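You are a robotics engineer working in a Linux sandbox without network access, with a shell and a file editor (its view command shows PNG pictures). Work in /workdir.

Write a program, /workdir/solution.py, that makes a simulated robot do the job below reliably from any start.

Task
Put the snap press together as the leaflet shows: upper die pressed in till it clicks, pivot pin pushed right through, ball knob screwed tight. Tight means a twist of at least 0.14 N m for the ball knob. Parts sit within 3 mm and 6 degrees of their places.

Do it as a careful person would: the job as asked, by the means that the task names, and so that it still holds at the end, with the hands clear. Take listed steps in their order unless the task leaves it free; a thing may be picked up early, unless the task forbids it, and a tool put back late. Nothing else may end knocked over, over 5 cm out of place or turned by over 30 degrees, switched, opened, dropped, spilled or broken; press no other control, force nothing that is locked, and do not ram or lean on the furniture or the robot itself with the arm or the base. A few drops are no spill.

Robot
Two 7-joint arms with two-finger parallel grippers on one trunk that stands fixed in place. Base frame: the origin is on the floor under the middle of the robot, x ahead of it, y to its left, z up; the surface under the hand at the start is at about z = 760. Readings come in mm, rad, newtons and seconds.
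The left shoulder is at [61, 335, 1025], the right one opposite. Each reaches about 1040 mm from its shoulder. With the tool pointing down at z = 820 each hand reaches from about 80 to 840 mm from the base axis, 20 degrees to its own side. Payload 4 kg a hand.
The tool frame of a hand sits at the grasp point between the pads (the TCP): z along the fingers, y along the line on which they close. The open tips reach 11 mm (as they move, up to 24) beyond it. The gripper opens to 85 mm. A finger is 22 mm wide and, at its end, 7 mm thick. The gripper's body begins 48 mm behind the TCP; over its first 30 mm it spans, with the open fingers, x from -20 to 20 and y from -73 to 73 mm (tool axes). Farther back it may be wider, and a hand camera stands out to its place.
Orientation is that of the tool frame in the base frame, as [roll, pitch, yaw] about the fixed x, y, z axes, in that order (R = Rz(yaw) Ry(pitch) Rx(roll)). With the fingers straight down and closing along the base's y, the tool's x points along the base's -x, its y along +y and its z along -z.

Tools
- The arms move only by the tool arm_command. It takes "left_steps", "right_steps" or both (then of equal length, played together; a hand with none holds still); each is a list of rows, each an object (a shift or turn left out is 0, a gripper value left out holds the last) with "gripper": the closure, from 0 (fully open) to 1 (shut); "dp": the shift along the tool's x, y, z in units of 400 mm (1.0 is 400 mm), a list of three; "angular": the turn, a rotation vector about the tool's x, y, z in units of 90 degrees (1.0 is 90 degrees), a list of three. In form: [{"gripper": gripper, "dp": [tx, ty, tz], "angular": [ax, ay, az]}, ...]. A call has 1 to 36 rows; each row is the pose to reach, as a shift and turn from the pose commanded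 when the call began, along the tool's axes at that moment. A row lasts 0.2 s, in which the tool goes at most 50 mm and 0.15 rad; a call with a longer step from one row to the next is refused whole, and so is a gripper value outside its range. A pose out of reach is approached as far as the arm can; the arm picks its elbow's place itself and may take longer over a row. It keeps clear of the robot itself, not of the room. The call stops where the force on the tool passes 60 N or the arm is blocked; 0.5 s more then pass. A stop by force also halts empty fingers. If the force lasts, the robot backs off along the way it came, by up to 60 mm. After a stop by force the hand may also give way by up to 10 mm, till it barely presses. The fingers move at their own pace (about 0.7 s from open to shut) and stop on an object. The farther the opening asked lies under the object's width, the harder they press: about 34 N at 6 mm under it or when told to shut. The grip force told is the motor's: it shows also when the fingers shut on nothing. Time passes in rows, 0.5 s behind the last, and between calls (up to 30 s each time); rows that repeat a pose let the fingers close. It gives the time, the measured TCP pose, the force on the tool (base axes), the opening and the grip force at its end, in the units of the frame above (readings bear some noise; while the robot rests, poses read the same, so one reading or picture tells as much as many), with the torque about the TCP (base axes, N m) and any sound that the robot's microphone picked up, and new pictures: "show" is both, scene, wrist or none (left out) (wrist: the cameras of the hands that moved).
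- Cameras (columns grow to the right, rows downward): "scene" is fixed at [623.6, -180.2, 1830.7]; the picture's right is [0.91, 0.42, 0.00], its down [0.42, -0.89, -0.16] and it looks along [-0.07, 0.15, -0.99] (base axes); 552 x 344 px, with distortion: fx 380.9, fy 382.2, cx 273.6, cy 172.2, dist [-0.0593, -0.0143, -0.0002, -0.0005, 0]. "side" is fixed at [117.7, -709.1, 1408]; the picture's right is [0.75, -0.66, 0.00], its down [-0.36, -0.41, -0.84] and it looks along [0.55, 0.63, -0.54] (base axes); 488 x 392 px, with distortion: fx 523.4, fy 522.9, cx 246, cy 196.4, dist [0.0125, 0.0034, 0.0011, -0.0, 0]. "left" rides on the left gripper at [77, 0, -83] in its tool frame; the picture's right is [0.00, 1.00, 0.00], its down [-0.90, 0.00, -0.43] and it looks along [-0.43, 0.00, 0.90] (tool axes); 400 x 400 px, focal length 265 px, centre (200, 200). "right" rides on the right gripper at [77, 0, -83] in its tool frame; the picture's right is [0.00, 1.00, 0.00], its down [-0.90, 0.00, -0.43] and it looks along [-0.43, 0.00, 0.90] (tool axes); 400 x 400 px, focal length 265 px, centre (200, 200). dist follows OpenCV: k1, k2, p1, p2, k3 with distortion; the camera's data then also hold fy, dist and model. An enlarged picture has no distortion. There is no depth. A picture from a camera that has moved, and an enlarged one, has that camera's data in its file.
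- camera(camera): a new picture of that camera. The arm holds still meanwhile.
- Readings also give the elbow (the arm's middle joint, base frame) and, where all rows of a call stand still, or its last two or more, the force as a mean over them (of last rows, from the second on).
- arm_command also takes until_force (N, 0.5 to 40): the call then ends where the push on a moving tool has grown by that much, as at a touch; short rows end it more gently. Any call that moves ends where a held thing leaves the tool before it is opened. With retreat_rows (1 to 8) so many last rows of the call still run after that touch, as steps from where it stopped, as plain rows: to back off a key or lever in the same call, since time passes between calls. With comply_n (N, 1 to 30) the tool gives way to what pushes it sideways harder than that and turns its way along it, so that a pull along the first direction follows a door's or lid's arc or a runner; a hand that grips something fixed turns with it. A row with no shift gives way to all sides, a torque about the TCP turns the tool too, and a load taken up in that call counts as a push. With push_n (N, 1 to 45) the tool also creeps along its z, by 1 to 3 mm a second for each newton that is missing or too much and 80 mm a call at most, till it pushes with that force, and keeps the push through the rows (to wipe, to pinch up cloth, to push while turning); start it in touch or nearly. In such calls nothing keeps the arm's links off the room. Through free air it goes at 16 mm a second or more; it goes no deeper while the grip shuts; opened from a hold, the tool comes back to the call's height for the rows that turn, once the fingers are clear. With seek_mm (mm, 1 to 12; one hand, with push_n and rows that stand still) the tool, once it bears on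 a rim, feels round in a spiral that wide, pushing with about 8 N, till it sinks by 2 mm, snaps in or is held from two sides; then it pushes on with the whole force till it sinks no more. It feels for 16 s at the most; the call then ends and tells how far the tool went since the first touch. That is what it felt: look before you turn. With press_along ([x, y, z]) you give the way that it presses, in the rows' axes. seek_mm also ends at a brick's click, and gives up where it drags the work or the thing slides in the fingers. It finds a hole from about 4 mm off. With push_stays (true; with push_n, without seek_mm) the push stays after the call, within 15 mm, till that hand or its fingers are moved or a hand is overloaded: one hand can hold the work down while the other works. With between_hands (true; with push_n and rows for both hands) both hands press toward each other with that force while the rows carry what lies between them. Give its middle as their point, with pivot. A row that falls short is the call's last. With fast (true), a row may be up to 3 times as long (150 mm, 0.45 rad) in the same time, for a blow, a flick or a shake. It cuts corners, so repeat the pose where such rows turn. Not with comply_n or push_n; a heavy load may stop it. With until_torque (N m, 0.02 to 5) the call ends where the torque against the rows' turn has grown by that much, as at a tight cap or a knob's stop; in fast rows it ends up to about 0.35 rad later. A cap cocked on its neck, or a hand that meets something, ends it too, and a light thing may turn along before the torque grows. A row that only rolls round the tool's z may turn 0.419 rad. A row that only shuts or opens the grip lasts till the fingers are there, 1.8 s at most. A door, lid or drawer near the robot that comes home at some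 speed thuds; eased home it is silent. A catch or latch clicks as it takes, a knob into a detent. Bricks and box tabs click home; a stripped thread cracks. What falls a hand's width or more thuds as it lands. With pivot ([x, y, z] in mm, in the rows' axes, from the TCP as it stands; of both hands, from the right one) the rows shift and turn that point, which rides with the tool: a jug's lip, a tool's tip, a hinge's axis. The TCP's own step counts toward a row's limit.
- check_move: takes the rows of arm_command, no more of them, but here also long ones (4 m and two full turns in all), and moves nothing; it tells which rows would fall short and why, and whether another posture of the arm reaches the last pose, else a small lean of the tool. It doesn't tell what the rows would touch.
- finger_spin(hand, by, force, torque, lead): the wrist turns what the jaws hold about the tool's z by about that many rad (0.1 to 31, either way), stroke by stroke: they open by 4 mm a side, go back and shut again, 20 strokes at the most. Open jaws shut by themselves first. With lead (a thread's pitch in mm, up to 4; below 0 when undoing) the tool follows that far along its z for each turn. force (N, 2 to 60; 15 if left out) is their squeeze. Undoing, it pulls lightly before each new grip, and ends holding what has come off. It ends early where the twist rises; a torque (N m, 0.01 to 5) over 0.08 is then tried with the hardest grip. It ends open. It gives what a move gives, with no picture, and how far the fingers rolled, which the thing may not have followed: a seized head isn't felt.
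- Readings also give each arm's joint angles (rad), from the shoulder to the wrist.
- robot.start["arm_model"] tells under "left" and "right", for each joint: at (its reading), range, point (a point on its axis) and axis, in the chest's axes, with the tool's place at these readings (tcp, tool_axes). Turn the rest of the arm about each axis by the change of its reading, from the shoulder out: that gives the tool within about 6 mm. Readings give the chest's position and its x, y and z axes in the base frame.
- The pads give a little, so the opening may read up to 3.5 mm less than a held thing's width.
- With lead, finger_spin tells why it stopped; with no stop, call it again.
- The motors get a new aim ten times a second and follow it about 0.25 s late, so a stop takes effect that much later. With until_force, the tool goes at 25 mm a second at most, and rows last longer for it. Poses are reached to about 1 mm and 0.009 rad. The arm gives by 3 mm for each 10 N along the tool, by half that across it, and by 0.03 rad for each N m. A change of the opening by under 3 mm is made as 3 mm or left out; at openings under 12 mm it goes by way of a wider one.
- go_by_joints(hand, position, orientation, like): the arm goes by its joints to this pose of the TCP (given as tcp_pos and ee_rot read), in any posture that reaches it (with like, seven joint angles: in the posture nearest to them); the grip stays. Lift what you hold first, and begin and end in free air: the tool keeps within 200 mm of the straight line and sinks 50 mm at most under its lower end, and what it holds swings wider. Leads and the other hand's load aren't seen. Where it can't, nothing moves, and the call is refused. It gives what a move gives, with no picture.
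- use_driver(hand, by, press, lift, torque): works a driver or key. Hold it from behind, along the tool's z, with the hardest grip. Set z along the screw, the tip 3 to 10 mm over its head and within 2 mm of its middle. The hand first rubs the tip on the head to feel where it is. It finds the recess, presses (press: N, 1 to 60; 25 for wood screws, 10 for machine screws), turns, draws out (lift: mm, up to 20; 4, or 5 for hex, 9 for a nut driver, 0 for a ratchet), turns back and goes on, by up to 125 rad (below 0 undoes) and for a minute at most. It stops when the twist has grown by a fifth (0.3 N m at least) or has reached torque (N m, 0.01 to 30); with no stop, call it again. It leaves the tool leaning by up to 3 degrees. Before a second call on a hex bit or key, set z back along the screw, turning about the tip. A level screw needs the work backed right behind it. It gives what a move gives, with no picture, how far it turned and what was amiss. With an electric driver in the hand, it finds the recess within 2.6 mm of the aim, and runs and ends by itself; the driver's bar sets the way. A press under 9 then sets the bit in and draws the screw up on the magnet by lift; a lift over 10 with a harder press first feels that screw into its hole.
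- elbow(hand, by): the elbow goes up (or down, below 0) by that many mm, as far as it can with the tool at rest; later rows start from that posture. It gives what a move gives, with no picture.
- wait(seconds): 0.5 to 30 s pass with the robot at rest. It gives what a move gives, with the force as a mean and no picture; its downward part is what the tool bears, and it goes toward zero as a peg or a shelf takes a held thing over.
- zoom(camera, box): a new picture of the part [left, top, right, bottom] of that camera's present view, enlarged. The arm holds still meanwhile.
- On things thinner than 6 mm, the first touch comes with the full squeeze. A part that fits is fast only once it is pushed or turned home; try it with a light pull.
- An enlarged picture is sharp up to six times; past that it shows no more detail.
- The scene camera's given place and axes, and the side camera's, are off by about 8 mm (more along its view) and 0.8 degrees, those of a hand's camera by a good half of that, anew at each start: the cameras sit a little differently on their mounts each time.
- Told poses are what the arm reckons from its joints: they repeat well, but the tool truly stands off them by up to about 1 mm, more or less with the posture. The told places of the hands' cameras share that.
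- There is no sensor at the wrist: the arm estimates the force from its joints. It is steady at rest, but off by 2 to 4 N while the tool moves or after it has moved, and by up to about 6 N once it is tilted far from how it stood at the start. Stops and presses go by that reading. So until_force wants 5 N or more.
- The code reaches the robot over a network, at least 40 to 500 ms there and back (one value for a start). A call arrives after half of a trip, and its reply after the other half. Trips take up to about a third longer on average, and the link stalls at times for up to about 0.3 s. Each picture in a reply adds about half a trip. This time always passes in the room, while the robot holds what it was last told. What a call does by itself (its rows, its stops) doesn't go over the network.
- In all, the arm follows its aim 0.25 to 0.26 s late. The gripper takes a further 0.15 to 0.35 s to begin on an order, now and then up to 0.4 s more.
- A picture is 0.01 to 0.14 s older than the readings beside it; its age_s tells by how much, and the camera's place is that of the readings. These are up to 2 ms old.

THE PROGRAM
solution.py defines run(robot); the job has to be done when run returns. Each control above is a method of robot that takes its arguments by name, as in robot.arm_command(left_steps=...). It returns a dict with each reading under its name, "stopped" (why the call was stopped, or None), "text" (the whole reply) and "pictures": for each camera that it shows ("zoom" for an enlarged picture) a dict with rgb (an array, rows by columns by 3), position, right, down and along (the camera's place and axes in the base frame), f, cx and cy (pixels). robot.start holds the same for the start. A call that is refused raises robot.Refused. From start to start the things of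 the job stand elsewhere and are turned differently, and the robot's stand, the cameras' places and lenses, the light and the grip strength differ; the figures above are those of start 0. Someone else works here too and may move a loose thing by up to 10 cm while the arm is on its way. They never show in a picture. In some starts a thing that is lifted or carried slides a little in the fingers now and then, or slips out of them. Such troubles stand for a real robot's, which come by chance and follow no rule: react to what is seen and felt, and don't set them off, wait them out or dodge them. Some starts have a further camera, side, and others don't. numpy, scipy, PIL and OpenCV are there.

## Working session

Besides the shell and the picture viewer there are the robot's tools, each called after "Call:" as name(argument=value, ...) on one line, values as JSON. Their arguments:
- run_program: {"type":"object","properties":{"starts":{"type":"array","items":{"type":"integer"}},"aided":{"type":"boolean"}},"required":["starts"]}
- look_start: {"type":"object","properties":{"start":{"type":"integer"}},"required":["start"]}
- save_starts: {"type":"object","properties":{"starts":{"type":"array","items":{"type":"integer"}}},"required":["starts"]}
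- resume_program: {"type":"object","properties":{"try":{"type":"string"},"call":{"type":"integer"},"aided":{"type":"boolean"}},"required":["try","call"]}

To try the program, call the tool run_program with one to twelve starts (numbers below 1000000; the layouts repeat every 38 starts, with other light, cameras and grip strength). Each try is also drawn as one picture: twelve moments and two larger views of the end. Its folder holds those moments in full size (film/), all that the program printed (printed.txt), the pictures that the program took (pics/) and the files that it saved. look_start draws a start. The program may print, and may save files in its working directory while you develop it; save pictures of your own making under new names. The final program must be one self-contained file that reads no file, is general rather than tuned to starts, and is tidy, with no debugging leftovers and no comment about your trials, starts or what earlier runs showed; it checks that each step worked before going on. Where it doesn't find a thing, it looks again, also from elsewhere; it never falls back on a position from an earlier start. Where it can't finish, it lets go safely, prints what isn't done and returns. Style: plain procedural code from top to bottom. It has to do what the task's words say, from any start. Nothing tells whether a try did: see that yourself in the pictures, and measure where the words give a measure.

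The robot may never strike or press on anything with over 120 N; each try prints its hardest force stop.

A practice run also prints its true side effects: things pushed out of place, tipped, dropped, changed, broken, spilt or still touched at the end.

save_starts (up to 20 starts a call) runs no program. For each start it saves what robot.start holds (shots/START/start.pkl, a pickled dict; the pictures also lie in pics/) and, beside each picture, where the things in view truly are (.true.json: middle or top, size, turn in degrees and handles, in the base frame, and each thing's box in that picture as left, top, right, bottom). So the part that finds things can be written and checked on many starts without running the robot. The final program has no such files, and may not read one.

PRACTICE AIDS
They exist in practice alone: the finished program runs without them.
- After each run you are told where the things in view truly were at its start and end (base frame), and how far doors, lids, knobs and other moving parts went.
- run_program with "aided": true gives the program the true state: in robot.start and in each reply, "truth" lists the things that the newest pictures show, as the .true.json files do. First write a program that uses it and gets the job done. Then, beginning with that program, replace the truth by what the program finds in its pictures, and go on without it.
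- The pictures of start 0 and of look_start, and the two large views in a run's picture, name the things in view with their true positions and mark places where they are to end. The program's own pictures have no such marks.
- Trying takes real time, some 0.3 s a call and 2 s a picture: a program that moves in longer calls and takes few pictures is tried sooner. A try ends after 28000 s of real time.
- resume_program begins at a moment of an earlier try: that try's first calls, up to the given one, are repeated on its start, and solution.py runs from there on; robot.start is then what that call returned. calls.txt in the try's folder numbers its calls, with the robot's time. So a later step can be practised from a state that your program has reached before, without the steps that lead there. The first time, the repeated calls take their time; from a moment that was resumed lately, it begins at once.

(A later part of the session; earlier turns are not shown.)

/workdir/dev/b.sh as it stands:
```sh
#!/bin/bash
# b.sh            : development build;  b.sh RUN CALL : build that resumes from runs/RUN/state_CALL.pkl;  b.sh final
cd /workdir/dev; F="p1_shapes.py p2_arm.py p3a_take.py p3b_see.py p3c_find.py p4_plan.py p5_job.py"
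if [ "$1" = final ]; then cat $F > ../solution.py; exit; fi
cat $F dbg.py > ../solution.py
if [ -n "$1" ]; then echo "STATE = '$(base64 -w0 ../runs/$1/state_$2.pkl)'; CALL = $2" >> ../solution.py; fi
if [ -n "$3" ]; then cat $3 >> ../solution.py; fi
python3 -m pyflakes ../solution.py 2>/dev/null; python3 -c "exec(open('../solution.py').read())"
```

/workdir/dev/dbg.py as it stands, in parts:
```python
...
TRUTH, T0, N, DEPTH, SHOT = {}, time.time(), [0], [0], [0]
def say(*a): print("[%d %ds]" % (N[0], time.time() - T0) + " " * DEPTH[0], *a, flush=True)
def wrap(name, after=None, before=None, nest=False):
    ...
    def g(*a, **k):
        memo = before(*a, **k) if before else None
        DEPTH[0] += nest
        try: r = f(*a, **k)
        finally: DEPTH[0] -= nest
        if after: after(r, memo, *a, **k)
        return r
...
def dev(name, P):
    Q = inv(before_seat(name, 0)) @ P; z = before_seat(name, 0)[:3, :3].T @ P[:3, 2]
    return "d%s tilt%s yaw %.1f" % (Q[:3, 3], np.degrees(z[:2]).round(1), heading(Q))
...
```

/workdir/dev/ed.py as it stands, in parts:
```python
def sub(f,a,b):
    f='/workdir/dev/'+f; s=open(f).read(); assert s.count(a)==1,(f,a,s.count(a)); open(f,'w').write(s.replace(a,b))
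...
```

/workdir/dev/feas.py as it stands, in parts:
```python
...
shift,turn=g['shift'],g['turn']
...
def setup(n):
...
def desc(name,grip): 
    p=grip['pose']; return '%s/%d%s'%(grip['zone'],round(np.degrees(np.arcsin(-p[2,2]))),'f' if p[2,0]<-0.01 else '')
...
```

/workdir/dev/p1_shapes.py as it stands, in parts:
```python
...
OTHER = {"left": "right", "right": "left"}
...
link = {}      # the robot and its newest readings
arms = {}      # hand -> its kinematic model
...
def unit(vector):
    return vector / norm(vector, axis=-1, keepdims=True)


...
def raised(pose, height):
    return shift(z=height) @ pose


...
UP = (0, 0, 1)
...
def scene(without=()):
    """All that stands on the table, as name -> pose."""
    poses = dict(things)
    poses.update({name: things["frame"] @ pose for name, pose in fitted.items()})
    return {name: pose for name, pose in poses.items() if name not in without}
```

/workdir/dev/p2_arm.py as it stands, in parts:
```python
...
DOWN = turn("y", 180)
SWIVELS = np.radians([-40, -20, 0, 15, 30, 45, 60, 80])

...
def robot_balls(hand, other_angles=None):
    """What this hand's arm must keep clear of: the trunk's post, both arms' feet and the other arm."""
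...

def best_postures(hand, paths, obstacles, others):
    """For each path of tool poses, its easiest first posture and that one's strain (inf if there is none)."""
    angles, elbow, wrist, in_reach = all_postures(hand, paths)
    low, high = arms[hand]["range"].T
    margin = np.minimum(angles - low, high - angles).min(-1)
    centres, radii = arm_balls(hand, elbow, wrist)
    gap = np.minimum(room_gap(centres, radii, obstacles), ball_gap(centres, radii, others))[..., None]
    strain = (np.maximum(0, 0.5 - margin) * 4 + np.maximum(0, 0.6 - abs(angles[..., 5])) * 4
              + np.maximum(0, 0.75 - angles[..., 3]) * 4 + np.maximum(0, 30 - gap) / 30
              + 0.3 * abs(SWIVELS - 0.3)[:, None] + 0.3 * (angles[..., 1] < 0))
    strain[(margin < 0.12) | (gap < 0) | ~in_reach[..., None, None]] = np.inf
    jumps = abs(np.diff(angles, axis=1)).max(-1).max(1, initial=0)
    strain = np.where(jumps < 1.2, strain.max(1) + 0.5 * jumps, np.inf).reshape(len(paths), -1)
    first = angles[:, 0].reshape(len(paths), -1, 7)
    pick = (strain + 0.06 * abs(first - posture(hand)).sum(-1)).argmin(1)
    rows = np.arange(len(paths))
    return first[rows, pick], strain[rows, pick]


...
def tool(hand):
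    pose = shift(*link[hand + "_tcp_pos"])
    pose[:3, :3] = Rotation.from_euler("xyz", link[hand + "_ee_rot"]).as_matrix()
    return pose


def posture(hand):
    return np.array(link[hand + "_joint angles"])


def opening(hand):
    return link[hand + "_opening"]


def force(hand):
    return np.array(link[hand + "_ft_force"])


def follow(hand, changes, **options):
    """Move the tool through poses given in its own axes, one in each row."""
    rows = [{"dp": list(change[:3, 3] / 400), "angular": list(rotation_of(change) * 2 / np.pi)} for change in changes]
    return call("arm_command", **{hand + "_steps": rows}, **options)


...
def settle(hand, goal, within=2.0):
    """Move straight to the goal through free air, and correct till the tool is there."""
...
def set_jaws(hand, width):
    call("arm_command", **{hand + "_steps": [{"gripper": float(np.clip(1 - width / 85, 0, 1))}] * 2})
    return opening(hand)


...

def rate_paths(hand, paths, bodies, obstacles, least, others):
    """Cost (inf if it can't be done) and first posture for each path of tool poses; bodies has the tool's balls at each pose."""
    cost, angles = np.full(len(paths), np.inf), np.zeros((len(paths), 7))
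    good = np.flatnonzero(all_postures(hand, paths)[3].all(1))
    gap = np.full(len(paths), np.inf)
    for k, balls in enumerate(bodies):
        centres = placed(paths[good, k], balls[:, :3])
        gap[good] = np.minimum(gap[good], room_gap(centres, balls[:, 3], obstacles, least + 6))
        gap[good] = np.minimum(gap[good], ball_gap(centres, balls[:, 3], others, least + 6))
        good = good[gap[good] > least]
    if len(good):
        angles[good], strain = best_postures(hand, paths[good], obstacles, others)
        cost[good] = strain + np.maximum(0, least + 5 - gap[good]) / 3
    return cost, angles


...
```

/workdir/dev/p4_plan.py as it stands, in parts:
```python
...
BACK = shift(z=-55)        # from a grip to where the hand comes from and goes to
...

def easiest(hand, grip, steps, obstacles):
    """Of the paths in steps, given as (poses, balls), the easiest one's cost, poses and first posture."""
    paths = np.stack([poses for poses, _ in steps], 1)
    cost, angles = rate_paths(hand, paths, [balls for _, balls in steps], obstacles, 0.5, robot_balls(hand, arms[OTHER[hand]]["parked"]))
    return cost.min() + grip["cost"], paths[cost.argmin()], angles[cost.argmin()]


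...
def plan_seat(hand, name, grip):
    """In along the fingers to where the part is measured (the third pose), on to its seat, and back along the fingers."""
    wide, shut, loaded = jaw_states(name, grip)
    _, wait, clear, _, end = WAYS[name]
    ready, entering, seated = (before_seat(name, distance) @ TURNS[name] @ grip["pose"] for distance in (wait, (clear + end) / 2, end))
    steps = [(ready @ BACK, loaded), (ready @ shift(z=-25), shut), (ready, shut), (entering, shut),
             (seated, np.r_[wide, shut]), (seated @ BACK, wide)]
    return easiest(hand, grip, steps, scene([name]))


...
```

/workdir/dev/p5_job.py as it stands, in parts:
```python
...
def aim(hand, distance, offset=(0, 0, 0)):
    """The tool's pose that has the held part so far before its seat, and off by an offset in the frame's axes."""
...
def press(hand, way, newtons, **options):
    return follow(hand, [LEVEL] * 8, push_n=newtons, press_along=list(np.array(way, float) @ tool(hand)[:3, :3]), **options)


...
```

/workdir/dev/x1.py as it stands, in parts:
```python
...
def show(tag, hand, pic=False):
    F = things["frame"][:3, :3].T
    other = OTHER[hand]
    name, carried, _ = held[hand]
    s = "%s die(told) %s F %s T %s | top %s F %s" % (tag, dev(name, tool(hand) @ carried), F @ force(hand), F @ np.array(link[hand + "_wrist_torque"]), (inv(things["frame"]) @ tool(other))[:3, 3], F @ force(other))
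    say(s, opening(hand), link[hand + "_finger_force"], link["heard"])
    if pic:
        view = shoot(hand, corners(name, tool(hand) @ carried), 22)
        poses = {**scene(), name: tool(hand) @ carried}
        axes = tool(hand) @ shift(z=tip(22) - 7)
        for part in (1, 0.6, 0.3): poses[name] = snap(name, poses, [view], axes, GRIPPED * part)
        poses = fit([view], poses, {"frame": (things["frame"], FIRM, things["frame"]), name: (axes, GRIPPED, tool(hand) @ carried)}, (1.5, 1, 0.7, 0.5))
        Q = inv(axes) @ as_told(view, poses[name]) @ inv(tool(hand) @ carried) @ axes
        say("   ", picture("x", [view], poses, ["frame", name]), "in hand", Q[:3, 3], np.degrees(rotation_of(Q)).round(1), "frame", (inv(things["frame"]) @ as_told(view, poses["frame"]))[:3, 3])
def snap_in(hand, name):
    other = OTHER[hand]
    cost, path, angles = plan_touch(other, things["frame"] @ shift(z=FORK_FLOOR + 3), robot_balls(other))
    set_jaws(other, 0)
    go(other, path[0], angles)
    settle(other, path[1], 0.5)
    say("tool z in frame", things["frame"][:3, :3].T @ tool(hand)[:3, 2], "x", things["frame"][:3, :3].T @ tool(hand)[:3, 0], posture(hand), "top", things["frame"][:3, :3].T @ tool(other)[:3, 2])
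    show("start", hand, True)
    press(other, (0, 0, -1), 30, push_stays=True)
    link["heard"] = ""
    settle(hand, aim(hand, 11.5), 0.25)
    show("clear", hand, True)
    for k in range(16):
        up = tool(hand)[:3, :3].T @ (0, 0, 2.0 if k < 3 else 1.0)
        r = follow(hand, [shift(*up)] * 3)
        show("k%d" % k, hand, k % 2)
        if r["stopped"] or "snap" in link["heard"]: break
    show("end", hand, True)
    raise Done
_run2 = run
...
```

```bash
cd /workdir/dev; cat feas.py; cat off.py | head -30; cat ed.py
```

```text
import sys,json,glob,pickle,time,numpy as np
sys.path.insert(0,'/workdir/dev'); import off
g=off.build('p1_shapes.py','p2_arm.py','p3a_take.py','p3b_see.py','p4_plan.py','x0.py'); G=type('G',(),g)
shift,turn=g['shift'],g['turn']
V=off.load(40)
def setup(n):
    T={}
    for f in glob.glob(f'/workdir/shots/{n}/**/*.true.json',recursive=True):
        d=json.load(open(f))
        for t in (d if isinstance(d,list) else d.get('things',[])): T[t['name']]=t
    s=pickle.load(open(f'/workdir/shots/{n}/start.pkl','rb'))
    g['link'].update(V['link'],left_opening=30,right_opening=30)
    for h in ('left','right'):
        g['arms'][h]=g['load_arm'](V['arm_model'][h],np.array(V['chest'])); g['arms'][h]['parked']=g['posture'](h)
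    th=g['things']; th.clear(); g['fitted'].clear(); g['held'].clear()
    for k,t in T.items():
        if k in g['NAMES']: th[g['NAMES'][k]]=g['true_pose'](t)
        if 'leaflet' in k: th['leaflet']=shift(*t['centre'][:2],760)@turn('z',t['yaw'])
        if k=='press lever' and t['tilt']>60: th['lever']=shift(*t['centre'][:2],0)@turn('z',t['yaw'])@g['laid']('lever',turn('x',90))
        if k=='press lever' and 0<t['tilt']<60: th['lever']=g['raised'](th['lever'],8)
    if 'ram' not in th: return False
    y=T['square ram']['yaw']
    th['rack']=shift(*(th['ram'][:2,3]+th['knob'][:2,3])/2,760)@turn('z',y)
    if 'leaflet' not in th: th['leaflet']=shift(*th['ram'][:2,3],760)@turn('z',y)@shift(80,230,0)
    th['cradle']=shift(*th['pin'][:2,3],760)@turn('z',g['heading'](th['pin']@g['FLAT']))@shift(x=21)
    g['link']['places']=np.array([th[k][:3,3] for k in list(g['SEATS'])+['frame']])
    return True
def desc(name,grip): 
    p=grip['pose']; return '%s/%d%s'%(grip['zone'],round(np.degrees(np.arcsin(-p[2,2]))),'f' if p[2,0]<-0.01 else '')
if __name__=='__main__':
  for n in map(int,sys.argv[1:]):
    if not setup(n): continue
    out=[]; t0=time.time()
    for name in g['SEATS']:
        on=g['onward_costs'](name); plans=g['plan_fetch'](name,on)
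        if not plans: out.append('%s:NONE(seat %s)'%(name[:3],[round(float(on[h].min()),1) for h in on]))
        else:
            c,h,grip,path,q=plans[0]; pose=np.linalg.inv(g['things'][name])@path[2]; d='%s:%s %s %.1f'%(name[:3],h[0],desc(name,grip),c)
            P=g['things'].pop(name)
            for _ in range(3):
                direct=g['plan_seat'](h,name,dict(grip,pose=pose))[0]
                if np.isfinite(direct): break
                g['held'][h]=(name,np.linalg.inv(pose),grip['width']); m=g['plan_meeting'](h,on); g['held'].clear()
                if m is None: d+=' >FAIL'; break
                h=g['OTHER'][h]; grip,pose=m[2],m[3]; d+=' >%s %s'%(h[0],desc(name,grip))
            out.append(d)
        g['things'].pop(name,None); g['fitted'][name]=g['SEATS'][name]
    c,p,q,h=min(((*g['plan_strokes'](h,k),h) for h in ('left','right') for k in g['GRIPS']['knob']),key=lambda x:x[0]); p=p[1]; out.append('scr:%s %d %.1f'%(h[0],round(np.degrees(np.arcsin(-p[2,2]))),c))
    print(n,' | '.join(out),'%.0fs'%(time.time()-t0),flush=True)
import sys,glob,pickle,json,os
def build(*files):
    src="".join(open('/workdir/dev/'+f).read() for f in files); open('/tmp/sol_%d.py'%os.getpid(),'w').write(src)
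    g={}; exec(compile(src,'/tmp/sol_%d.py'%os.getpid(),'exec'),g); return g
def sets():
    return {int(f.split('start')[1].split('/')[0]):f for f in sorted(glob.glob('/workdir/runs/02[345]_start*/views.pkl'))}
def load(n): return pickle.load(open(sets()[n],'rb'))
def mont(ims,cols,out,size=None):
    import cv2,numpy as np
    if size: ims=[cv2.resize(i,size,interpolation=cv2.INTER_AREA) for i in ims]
    ims=list(ims)
    while len(ims)%cols: ims.append(ims[0]*0)
    cv2.imwrite(out,np.vstack([np.hstack(ims[i:i+cols]) for i in range(0,len(ims),cols)])[...,::-1])
def prep(g,n):
    import numpy as np
    V=load(n)
    g['eyes'].update(scene=np.eye(4),left=np.eye(4),right=np.eye(4))
    for k,v in V.items():
        for w in (v if isinstance(v,list) else [v]):
            if isinstance(w,dict) and 'rgb' in w: w.setdefault('nudge',np.eye(4))
    T={g['NAMES'][k]:g['true_pose'](t) for k,t in V['truth'].items() if k in g['NAMES']}
    for k,t in V['truth'].items():
        if 'leaflet' in k: T['leaflet']=g['shift'](*t['centre'][:2],760)@g['turn']('z',t['yaw'])
    return V,T
def overlay(g,view,poses,names=None,gamma=0.75,k=1):
    import numpy as np,cv2
    im=(255*(view['rgb']/255.)**gamma).astype(np.uint8).copy()
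    if k!=1: im=cv2.resize(im,None,fx=k,fy=k,interpolation=cv2.INTER_CUBIC)
    for name in names or poses:
        P,W=g['outline'](name,poses,view)
def sub(f,a,b):
    f='/workdir/dev/'+f; s=open(f).read(); assert s.count(a)==1,(f,a,s.count(a)); open(f,'w').write(s.replace(a,b))
def between(f,a,b,new):
    f='/workdir/dev/'+f; s=open(f).read(); i=s.index(a); j=s.index(b,i) if b else len(s); open(f,'w').write(s[:i]+new+s[j:])
```

```bash
cd /workdir/dev; mkdir -p old26; cp p*.py dbg.py old26/; cat > /tmp/e.py <<'EOF'
import sys; sys.path.insert(0,'/workdir/dev')
from ed import *
sub('p2_arm.py','SWIVELS = np.radians([-40, -20, 0, 15, 30, 45, 60, 80])','SWIVELS = np.radians([-40, -20, 0, 15, 30, 45, 60, 72, 84])')
sub('p2_arm.py','''def best_postures(hand, paths, obstacles, others):
    """For each path of tool poses, its easiest first posture and that one's strain (inf if there is none)."""''',
'''def wrist_share(poses, elbow, wrist):
    """The largest share of an upright load's moment that a motor of the wrist has to bear."""
    tool_z, forearm = poses[..., None, :3, 2], unit(wrist - elbow)
    axes = np.stack([forearm, unit(np.cross(forearm, tool_z))])
    return abs((axes * np.cross(tool_z, UP)).sum(-1)).max(0)


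def best_postures(hand, paths, obstacles, others, heavy=False):
    """For each path of tool poses, its easiest first posture and that one's strain (inf if there is none)."""''')
sub('p2_arm.py','''    strain[(margin < 0.12)''','''    strain += heavy * 20 * np.maximum(0, wrist_share(paths, elbow, wrist) - 0.5)[..., None]
    strain[(margin < 0.12)''')
sub('p2_arm.py','def rate_paths(hand, paths, bodies, obstacles, least, others):','def rate_paths(hand, paths, bodies, obstacles, least, others, heavy=False):')
sub('p2_arm.py','best_postures(hand, paths[good], obstacles, others)','best_postures(hand, paths[good], obstacles, others, heavy)')
sub('p4_plan.py','def easiest(hand, grip, steps, obstacles):','def easiest(hand, grip, steps, obstacles, heavy=False):')
sub('p4_plan.py','''    cost, angles = rate_paths(hand, paths, [balls for _, balls in steps], obstacles, 0.5, robot_balls(hand, arms[OTHER[hand]]["parked"]))''',
'''    others = robot_balls(hand, arms[OTHER[hand]]["parked"])
    cost, angles = rate_paths(hand, paths, [balls for _, balls in steps], obstacles, 0.5, others, heavy)''')
sub('p4_plan.py','''(seated @ BACK, wide)]
    return easiest(hand, grip, steps, scene([name]))''','''(seated @ BACK, wide)]
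    return easiest(hand, grip, steps, scene([name]), heavy=name == "upper die")''')
EOF
python3 /tmp/e.py; cat > /tmp/f.py <<'EOF'
import sys; sys.path.insert(0,'/workdir/dev')
from feas import *
np.set_printoptions(precision=2,suppress=True,linewidth=200)
for n in range(20):
    if not setup(n): continue
    for k in ('lower die','spring','ram'): g['things'].pop(k); g['fitted'][k]=g['SEATS'][k]
    name='upper die'; out=[]
    for h in ('left','right'):
        ps=[g['plan_seat'](h,name,k)+(k,) for k in g['GRIPS'][name]]
        c,path,q,k=min(ps,key=lambda p:p[0])
        pick=min(g['plan_pick'](h,name,k)[0] for k in g['GRIPS'][name] if k['zone']=='stem')
        if np.isinf(c): out.append('%s none pick %.1f'%(h[0],pick)); continue
        q=g['exact_posture'](h,path[4],q); T,p,a=g['forward'](g['arms'][h],q)
        arm=(np.cross(g['things']['frame'][:3,3]-p[0],[0,0,1.])*a[0]).sum(1)/1000
        top=g['plan_touch'](g['OTHER'][h],g['things']['frame']@shift(z=200),g['robot_balls'](g['OTHER'][h],q))[0]
        out.append('%s %.1f %s sh %.2f q6 %.2f ez %.0f arm23 %s top %.1f pick %.1f'%(h[0],c,desc(name,k),abs(arm[4:6]).max()/.33,q[5],p[0,3,2],arm[1:4],top,pick))
    print(n,' | '.join(out),flush=True)
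EOF
python3 /tmp/f.py
```

```text
0 l 9.6 body/15 sh 0.85 q6 1.39 ez 1074 arm23 [-0.72  0.3  -0.3 ] top 0.7 pick 0.0 | r 1.3 body/8 sh 0.43 q6 0.46 ez 958 arm23 [-0.21 -0.57  0.15] top 0.7 pick 0.1
1 l 2.3 body/8 sh 0.45 q6 -0.52 ez 999 arm23 [-0.14 -0.54  0.17] top 0.7 pick 0.1 | r 1.0 body/8 sh 0.48 q6 -0.59 ez 1008 arm23 [-0.3  -0.58  0.08] top 0.7 pick 0.0
2 l 4.9 body/15 sh 0.69 q6 1.16 ez 1171 arm23 [-0.49  0.39 -0.14] top 0.7 pick 0.0 | r 1.9 body/8 sh 0.28 q6 0.30 ez 956 arm23 [-0.23 -0.59  0.15] top 0.7 pick inf
3 l 1.5 body/8 sh 0.37 q6 0.39 ez 957 arm23 [-0.19 -0.57  0.15] top 0.7 pick 0.0 | r 4.9 body/15 sh 0.69 q6 1.47 ez 1162 arm23 [-0.57  0.29 -0.17] top 0.7 pick inf
4 l 1.3 body/8 sh 0.38 q6 0.42 ez 961 arm23 [-0.36 -0.61  0.11] top 0.7 pick 0.0 | r 5.4 body/15 sh 0.69 q6 1.58 ez 1154 arm23 [-0.53  0.28 -0.14] top 0.7 pick inf
5 l 0.7 body/8 sh 0.46 q6 0.55 ez 1003 arm23 [-0.42 -0.6   0.04] top 0.7 pick 0.0 | r 2.5 body/8 sh 0.57 q6 0.76 ez 1046 arm23 [-0.34 -0.56  0.02] top 0.7 pick 0.5
6 l 1.5 body/8 sh 0.32 q6 0.35 ez 960 arm23 [-0.37 -0.61  0.11] top 0.7 pick 0.1 | r 2.1 body/8 sh 0.49 q6 0.60 ez 1006 arm23 [-0.17 -0.54  0.13] top 0.7 pick 0.1
7 l 1.5 body/8 sh 0.40 q6 -0.43 ez 954 arm23 [-0.31 -0.6   0.14] top 0.7 pick 0.0 | r 2.7 body/8 sh 0.25 q6 -0.27 ez 951 arm23 [-0.16 -0.57  0.19] top 0.7 pick 2.2
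8 l 1.9 body/8 sh 0.32 q6 -0.34 ez 955 arm23 [-0.28 -0.6   0.15] top 0.7 pick 0.0 | r 5.1 body/15 sh 0.71 q6 1.05 ez 1173 arm23 [-0.53  0.39 -0.18] top 0.7 pick 1.5
9 l 1.7 body/8 sh 0.50 q6 0.61 ez 1004 arm23 [-0.38 -0.59  0.05] top 0.7 pick 0.0 | r 2.1 body/8 sh 0.37 q6 0.23 ez 959 arm23 [-0.37 -0.62  0.11] top 0.7 pick 0.2
10 l 4.4 body/15 sh 0.64 q6 1.10 ez 1156 arm23 [-0.56  0.39 -0.2 ] top 0.7 pick 0.0 | r 2.0 body/8 sh 0.28 q6 0.29 ez 956 arm23 [-0.25 -0.6   0.14] top 0.7 pick 0.2
12 l 3.3 body/15 sh 0.56 q6 -0.75 ez 1095 arm23 [-0.42 -0.54 -0.07] top 0.7 pick 0.3 | r 1.9 body/8 sh 0.30 q6 -0.32 ez 956 arm23 [-0.29 -0.6   0.14] top 0.7 pick 0.0
13 l 1.6 body/8 sh 0.35 q6 -0.37 ez 958 arm23 [-0.4  -0.61  0.11] top 0.7 pick 0.0 | r 4.8 body/15 sh 0.69 q6 1.41 ez 1164 arm23 [-0.59  0.29 -0.19] top 0.7 pick 0.2
14 l 5.0 body/8 sh 0.72 q6 1.51 ez 1126 arm23 [-0.59  0.31 -0.19] top 0.7 pick 0.0 | r 2.4 body/8 sh 0.23 q6 0.20 ez 946 arm23 [-0.08 -0.53  0.2 ] top 0.7 pick 0.1
15 l 2.1 body/15 sh 0.35 q6 -0.39 ez 1041 arm23 [-0.27 -0.58  0.05] top 0.7 pick 0.2 | r 3.8 body/8 sh 0.59 q6 -0.87 ez 1062 arm23 [-0.44 -0.54 -0.05] top 0.7 pick 0.0
16 l 4.5 body/8 sh 0.69 q6 1.22 ez 1118 arm23 [-0.57  0.4  -0.18] top 0.7 pick 0.0 | r 1.6 body/8 sh 0.32 q6 0.34 ez 958 arm23 [-0.27 -0.6   0.14] top 0.7 pick 1.6
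17 l 1.1 body/8 sh 0.43 q6 -0.47 ez 959 arm23 [-0.46 -0.61  0.09] top 0.7 pick 0.0 | r 1.8 body/8 sh 0.51 q6 -0.51 ez 1008 arm23 [-0.23 -0.57  0.11] top 0.7 pick 0.2
18 l 1.5 body/8 sh 0.33 q6 0.35 ez 956 arm23 [-0.19 -0.57  0.16] top 0.7 pick 0.0 | r 5.9 body/8 sh 0.71 q6 1.67 ez 1118 arm23 [-0.4   0.32 -0.01] top 0.7 pick 0.2
19 l 2.1 body/8 sh 0.48 q6 0.59 ez 1005 arm23 [-0.12 -0.52  0.14] top 0.7 pick 0.0 | r 7.2 body/15 sh 0.76 q6 1.76 ez 1156 arm23 [-0.45  0.24 -0.05] top 0.7 pick 0.2
```

```bash
cd /workdir/dev; python3 - <<'EOF'
s=open('x1.py').read()
i=s.index('    press(other, (0, 0, -1), 30'); j=s.index('    show("end"')
s=s[:i]+'''    rest = force(other)
    press(other, (0, 0, -1), 36, push_stays=True)
    for _ in range(3):
        show("held", hand)
        side = (force(other) - rest) * (1, 1, 0)
        R = tool(other)[:3, :3]
        follow(other, [shift(*(side / 5) @ R)] * 5, push_n=36, press_along=list(np.array([0, 0, -1.]) @ R), push_stays=True)
    link["heard"] = ""
    settle(hand, aim(hand, 11.5), 0.25)
    show("clear", hand, True)
    settle(hand, aim(hand, 5), 0.4)
    say(posture(hand))
    for k in range(16):
        up = tool(hand)[:3, :3].T @ (0, 0, 1.5)
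        r = follow(hand, [shift(*up)] * 3)
        show("k%d" % k, hand)
        if r["stopped"] or force(hand)[2] < -33: break
    say(posture(hand))
'''+s[j:]
s=s.replace('''"%s die(told) %s F %s T %s | top %s F %s" % (tag, dev(name, tool(hand) @ carried), F @ force(hand), F @ np.array(link[hand + "_wrist_torque"]),''','''"%s %s F %s | top %s F %s" % (tag, dev(name, tool(hand) @ carried), F @ force(hand),''')
open('x1.py','w').write(s)
s=open('dbg.py').read()
s=s.replace('''def say(*a): print("[%d %ds]" % (N[0], time.time() - T0) + " " * DEPTH[0], *a, flush=True)''','''LOG = open("log.txt", "w")
def say(*a): _print("[%d %ds]" % (N[0], time.time() - T0) + " " * DEPTH[0], *a, flush=True, file=LOG)
_print = print
def print(*a): say("PRINT", *a); _print(*a, flush=True)''')
open('dbg.py','w').write(s)
EOF
./b.sh 026_start39 350 x1.py; rm -f log.txt
```

```text
(no output)
```

Call:
resume_program(try="026_start39", call=350, aided=true)

```text
start 39: the program ran to its end; ended at 728 s after 70 calls; force stops 0; side effects: press ram is still touched; press upper is still touched; picture: runs/028_start39/film.png
truly, at the start (base frame, mm): snap press frame middle [573.0, 75.0, 872.0], turned -40.0 degrees; lower die middle [541.0, 294.0, 786.0], turned -57.0 degrees; return spring middle [482.0, 198.0, 776.0], turned 164.0 degrees; square ram middle [516.0, 332.0, 812.0], turned -57.0 degrees; press lever middle [618.0, -180.0, 785.0], turned -51.0 degrees; pivot pin middle [775.0, -4.0, 778.0], turned -73.0 degrees; upper die middle [420.0, 130.0, 772.0], turned -81.0 degrees; ball knob middle [566.0, 256.0, 804.0], turned -57.0 degrees; die rack middle [541.0, 294.0, 779.0], turned -57.0 degrees; lever rest middle [659.0, -172.0, 768.0], turned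 -40.0 degrees
truly, at the end (base frame, mm): snap press frame middle [573.0, 75.0, 872.0], turned -40.0 degrees; lower die middle [551.0, 95.0, 801.0], turned -94.0 degrees; return spring middle [550.0, 95.0, 928.0], turned 165.0 degrees; square ram middle [551.0, 95.0, 911.0], turned -130.0 degrees; press lever middle [618.0, -180.0, 785.0], turned -51.0 degrees; pivot pin middle [775.0, -4.0, 778.0], turned -73.0 degrees; upper die middle [550.0, 95.0, 860.0], turned 107.0 degrees; ball knob middle [565.0, 256.0, 804.0], turned -56.0 degrees; die rack middle [540.0, 294.0, 779.0], turned -56.0 degrees; pin cradle middle [783.0, -2.0, 769.0], turned -73.0 degrees; lever rest middle [659.0, -172.0, 768.0], turned -40.0 degrees; snap press leaflet middle [750.0, 396.0, 893.0], turned -63.0 degrees
```

```bash
cd /workdir; cut -c1-190 runs/028_start39/log.txt
```

```text
[351 1s] ===== upper die
[380 78s]  v01_m_upperdie moved [-0.61  0.53 -0.2 ] [0.1 0.5 0. ] sup [1.   0.97 0.99] [1.   0.47 0.93] frame moved [ 0.  -0.5] 
[387 103s]  tool z in frame [ 0.96 -0.26 -0.  ] x [ 0. -0.  1.] [-0.93  1.87 -1.06  2.13  1.07 -0.45  0.99] top [ 0.62  0.17 -0.77]
[387 103s]  start d[  0.05  -0.37 -14.99] tilt[-0.5  0.1] yaw -135.1 F [-2.49  1.57 -0.6 ] | top [ -7.07  -1.88 225.13] F [-0.    0.78  0.1 ] 21.1 41.8 
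[388 104s]      v02_x in hand [ 0.81  0.24 -0.2 ] [ 0.  -0.3  0.1] frame [-0.76  0.12  1.05]
[389 113s]  press r 36 z 981.6 [np.float64(-0.6), np.float64(36.3)]
[389 113s]  held d[ -0.15  -1.05 -14.41] tilt[-0.5 -0. ] yaw -135.1 F [-2.62  1.72 -0.6 ] | top [ -7.58  -2.05 221.93] F [-1.5  -8.92 36.31] 21.1 41.2 
[390 120s]  held d[ -0.09  -1.04 -14.41] tilt[-0.5 -0. ] yaw -135.3 F [-2.63  1.58 -0.7 ] | top [ -7.58  -2.05 221.93] F [-1.1  -6.76 35.91] 21.1 42.1 
[391 126s]  held d[ -0.15  -0.94 -14.51] tilt[-0.5 -0. ] yaw -135.3 F [-2.55  1.64 -0.7 ] | top [ -7.54  -2.41 221.93] F [-0.83 -2.1  36.6 ] 21.1 41.6 
[397 142s]  clear d[ -0.86  -0.42 -11.36] tilt[0.1 0.1] yaw -135.6 F [-1.33  0.19  1.  ] | top [ -7.54  -2.41 221.93] F [-0.83 -2.1  36.4 ] 21.1 42.2 
[398 143s]      v03_x in hand [ 0.77  0.38 -0.31] [ 0.1 -0.4 -0.1] frame [-0.81  0.18  1.04]
[403 156s]  [-0.93  1.84 -1.07  2.14  1.06 -0.43  0.97]
[404 160s]  k0 d[ 0.05  0.17 -4.46] tilt[-0.2  0.3] yaw -135.7 F [-1.54  1.06 -0.8 ] | top [ -7.6   -2.33 221.93] F [-1.07 -2.43 36.5 ] 21.1 42.1 
[405 165s]  k1 d[ 0.14  0.38 -2.95] tilt[-0.3  0.2] yaw -135.7 F [-1.41  1.69 -0.8 ] | top [ -7.6   -2.33 221.93] F [-0.95 -1.8  35.2 ] 21.1 42.0 
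[406 169s]  k2 d[-0.01  0.38 -1.58] tilt[-0.1  0.3] yaw -135.8 F [-1.15  2.3  -1.4 ] | top [ -7.6   -2.33 221.93] F [-0.88 -1.88 35.1 ] 21.1 41.0 
[407 174s]  k3 d[-0.08  0.45 -1.61] tilt[-0.   0.3] yaw -135.8 F [-1.07  2.36 -3.2 ] | top [ -7.6   -2.33 221.93] F [-0.75 -2.03 35.4 ] 21.1 42.2 
[408 178s]  k4 d[-0.17  0.37 -1.54] tilt[0.1 0.3] yaw -135.8 F [-0.52  2.17 -4.7 ] | top [ -7.6   -2.33 221.93] F [-0.81 -1.82 35.1 ] 21.1 41.8 
[409 183s]  k5 d[-0.32  0.43 -1.49] tilt[0.6 0.3] yaw -135.7 F [ 0.7   2.27 -8.  ] | top [ -7.6   -2.33 221.93] F [-1.17 -2.78 35.7 ] 21.1 41.7 
[410 188s]  k6 d[-0.32  0.43 -1.51] tilt[0.7 0.3] yaw -135.7 F [ 0.34  2.23 -9.7 ] | top [ -7.6   -2.33 221.93] F [-0.98 -2.23 35.4 ] 21.1 41.7 
[411 192s]  k7 d[-0.55  0.4  -1.37] tilt[0.9 0.3] yaw -135.6 F [  0.12   2.18 -12.9 ] | top [ -7.67  -2.25 221.93] F [-1.2  -2.28 35.5 ] 21.1 41.8 
[412 196s]  k8 d[-0.63  0.33 -1.38] tilt[0.9 0.3] yaw -135.6 F [  0.28   2.31 -14.6 ] | top [ -7.59  -2.19 221.93] F [-0.97 -2.08 35.8 ] 21.1 42.1 
[413 201s]  k9 d[-0.6   0.08 -1.25] tilt[1.2 0.3] yaw -135.7 F [ -1.47   2.67 -17.7 ] | top [ -7.59  -2.19 221.93] F [-1.47 -2.11 35.4 ] 21.1 42.3 
[414 205s]  k10 d[-0.76 -0.04 -1.2 ] tilt[1.4 0.3] yaw -135.7 F [ -0.43   2.36 -19.9 ] | top [ -7.58  -2.05 222.03] F [-1.02 -1.87 35.5 ] 21.1 41.9 
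[415 209s]  k11 d[-0.76 -0.01 -1.13] tilt[1.5 0.3] yaw -135.6 F [ -0.85   2.4  -21.4 ] | top [ -7.58  -2.05 222.03] F [-1.16 -1.85 35.6 ] 21.1 41.9 
[416 213s]  TEXT heard: snap
[416 213s]  k12 d[-0.84  0.03 -0.06] tilt[1.6 0.3] yaw -135.7 F [ -0.8    2.18 -23.8 ] | top [ -7.28  -1.93 222.13] F [-0.87 -1.74 35.6 ] 21.1 41.6 heard: snap
[417 217s]  k13 d[-1.07 -0.05  0.1 ] tilt[1.7 0.4] yaw -135.8 F [  1.21   1.65 -25.7 ] | top [ -7.21  -1.87 222.13] F [-0.78 -1.53 35.6 ] 21.1 41.5 heard: snap
[418 221s]  k14 d[-0.81 -0.22  0.57] tilt[1.9 0.4] yaw -135.8 F [ -0.71   2.38 -27.2 ] | top [ -7.27  -1.79 222.23] F [-0.86 -1.6  35.8 ] 21.1 41.6 heard: snap
[419 226s]  k15 d[-0.95 -0.07  2.04] tilt[2.  0.4] yaw -135.8 F [  0.58   2.55 -26.7 ] | top [ -7.13  -1.8  222.23] F [-1.07 -1.65 35.7 ] 21.1 41.9 heard: snap
[419 226s]  [-0.91  1.77 -1.07  2.17  0.97 -0.47  0.98]
[419 226s]  end d[-0.95 -0.07  2.04] tilt[2.  0.4] yaw -135.8 F [  0.58   2.55 -26.7 ] | top [ -7.13  -1.8  222.23] F [-1.07 -1.65 35.7 ] 21.1 41.9 heard: snap
[420 226s]      v04_x in hand [-1.18  0.97 -0.68] [ 0.1 -1.6 -0.6] frame [-0.72  0.16  0.99]
```

```bash
cd /workdir/dev; python3 - <<'EOF'
s=open('x1.py').read()
i=s.index('    rest = force(other)'); j=s.index('    raise Done')
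s=s[:i]+'''    rest = force(other)
    press(other, (0, 0, -1), 42, push_stays=True)
    side = (force(other) - rest) * (1, 1, 0)
    R = tool(other)[:3, :3]
    follow(other, [shift(*(side / 3) @ R)] * 5, push_n=42, press_along=list(np.array([0, 0, -1.]) @ R), push_stays=True)
    link["heard"] = ""
    settle(hand, aim(hand, 11.5), 0.25)
    settle(hand, aim(hand, 4), 0.4)
    base = aim(hand, 0)
    for n in (15, 20, 24, 28):
        press(hand, UP, n); show("p%d" % n, hand)
        if "snap" in link["heard"]: break
    press(hand, UP, 2)
    for d, up in ((0, 2), (7, 2), (13, 2), (19, 2), (24, 2), (0, -5), (13, -5)):
        set_jaws(hand, 30)
        settle(hand, raised(base @ shift(z=d), up), 0.4)
        set_jaws(hand, 0)
        z0, f0, out = tool(hand)[2, 3], force(hand)[2], []
        for k in range(14):
            r = follow(hand, [shift(*tool(hand)[:3, :3].T @ (0, 0, 10 if k == 0 else 2))] * 3)
            out.append("%.1f/%.1f" % (tool(hand)[2, 3] - z0, f0 - force(hand)[2]))
            if r["stopped"] or tool(hand)[2, 3] - z0 > 2: break
        say("depth", d, up, opening(hand), link[hand + "_finger_force"], "f0 %.1f" % f0, *out)
        press(hand, UP, 1)
'''+s[j:]
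open('x2.py','w').write(s)
EOF
./b.sh 026_start39 350 x2.py; rm -f log.txt
```

```text
(no output)
```

Call:
resume_program(try="026_start39", call=350, aided=false)

```text
start 39: the program ran to its end; ended at 803 s after 129 calls; force stops 0; side effects: press ram is still touched; press upper is still touched; picture: runs/029_start39/film.png
truly, at the start (base frame, mm): snap press frame middle [573.0, 75.0, 872.0], turned -40.0 degrees; lower die middle [541.0, 294.0, 786.0], turned -57.0 degrees; return spring middle [482.0, 198.0, 776.0], turned 164.0 degrees; square ram middle [516.0, 332.0, 812.0], turned -57.0 degrees; press lever middle [618.0, -180.0, 785.0], turned -51.0 degrees; pivot pin middle [775.0, -4.0, 778.0], turned -73.0 degrees; upper die middle [420.0, 130.0, 772.0], turned -81.0 degrees; ball knob middle [566.0, 256.0, 804.0], turned -57.0 degrees; die rack middle [541.0, 294.0, 779.0], turned -57.0 degrees; lever rest middle [659.0, -172.0, 768.0], turned -40.0 degrees
truly, at the end (base frame, mm): snap press frame middle [573.0, 75.0, 872.0], turned -40.0 degrees; lower die middle [551.0, 95.0, 801.0], turned -94.0 degrees; return spring middle [550.0, 95.0, 928.0], turned 165.0 degrees; square ram middle [551.0, 95.0, 910.0], turned -130.0 degrees; press lever middle [618.0, -180.0, 785.0], turned -51.0 degrees; pivot pin middle [775.0, -4.0, 778.0], turned -73.0 degrees; upper die middle [551.0, 95.0, 860.0], turned 107.0 degrees; ball knob middle [565.0, 256.0, 804.0], turned -56.0 degrees; die rack middle [540.0, 294.0, 779.0], turned -56.0 degrees; pin cradle middle [783.0, -2.0, 769.0], turned -73.0 degrees; lever rest middle [659.0, -172.0, 768.0], turned -40.0 degrees; snap press leaflet middle [750.0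, 396.0, 893.0], turned -63.0 degrees
```

```bash
cd /workdir; cut -c1-230 runs/029_start39/log.txt | grep -v "press [lr] "
```

```text
[351 1s] ===== upper die
[380 72s]  v01_m_upperdie moved [-0.57  0.61 -0.33] [ 0.1  0.6 -0. ] sup [1.   0.95 0.99] [1.   0.48 0.94] frame moved [ 0.1 -0.5] 
[390 97s]  tool z in frame [ 0.96 -0.26  0.  ] x [-0.  0.  1.] [-0.94  1.88 -1.06  2.13  1.08 -0.44  0.99] top [ 0.62  0.16 -0.77]
[390 97s]  start d[ -0.8    0.41 -15.65] tilt[-0.6  0.2] yaw -135.1 F [-2.54  1.    0.5 ] | top [ -6.27  -1.2  225.71] F [-0.58  1.47 -0.6 ] 21.1 41.5 
[391 98s]      v02_x in hand [ 0.69  0.37 -0.14] [ 0.  -0.2  0.1] frame [-0.82  0.15  1.07]
[404 148s]  p15 d[-0.42  0.29 -1.42] tilt[ 1.3 -0.1] yaw -135.3 F [ -1.94   4.49 -14.5 ] | top [ -7.09  -1.62 222.11] F [-1.89 -2.71 42.2 ] 21.1 41.6 
[405 155s]  TEXT heard: snap
[405 155s]  p20 d[-0.68  0.09 -0.14] tilt[1.8 0. ] yaw -135.2 F [ -0.29   5.47 -20.4 ] | top [ -6.85  -1.29 222.21] F [-1.69 -2.02 42.  ] 21.1 41.8 heard: snap
[415 194s]  depth 0 2 21.1 41.6 f0 0.6 0.4/20.1 1.1/26.1 2.6/26.5
[426 235s]  depth 7 2 21.1 41.9 f0 2.3 0.2/17.8 0.5/27.7 3.1/28.5
[437 273s]  depth 13 2 20.8 41.6 f0 1.9 0.3/23.7 0.6/25.1 4.4/27.6
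[449 315s]  depth 19 2 20.8 42.2 f0 0.8 0.1/17.7 0.1/21.2 1.0/26.7 2.9/26.6
[462 370s]  depth 24 2 20.8 42.2 f0 2.0 0.0/16.5 0.1/19.7 0.1/23.1 0.2/26.3 2.2/27.6
[472 413s]  depth 0 -5 21.1 41.7 f0 1.9 0.6/24.7 3.3/25.8
[478 443s]  depth 13 -5 21.1 42.0 f0 0.8 0.3/25.7 4.3/25.7
```

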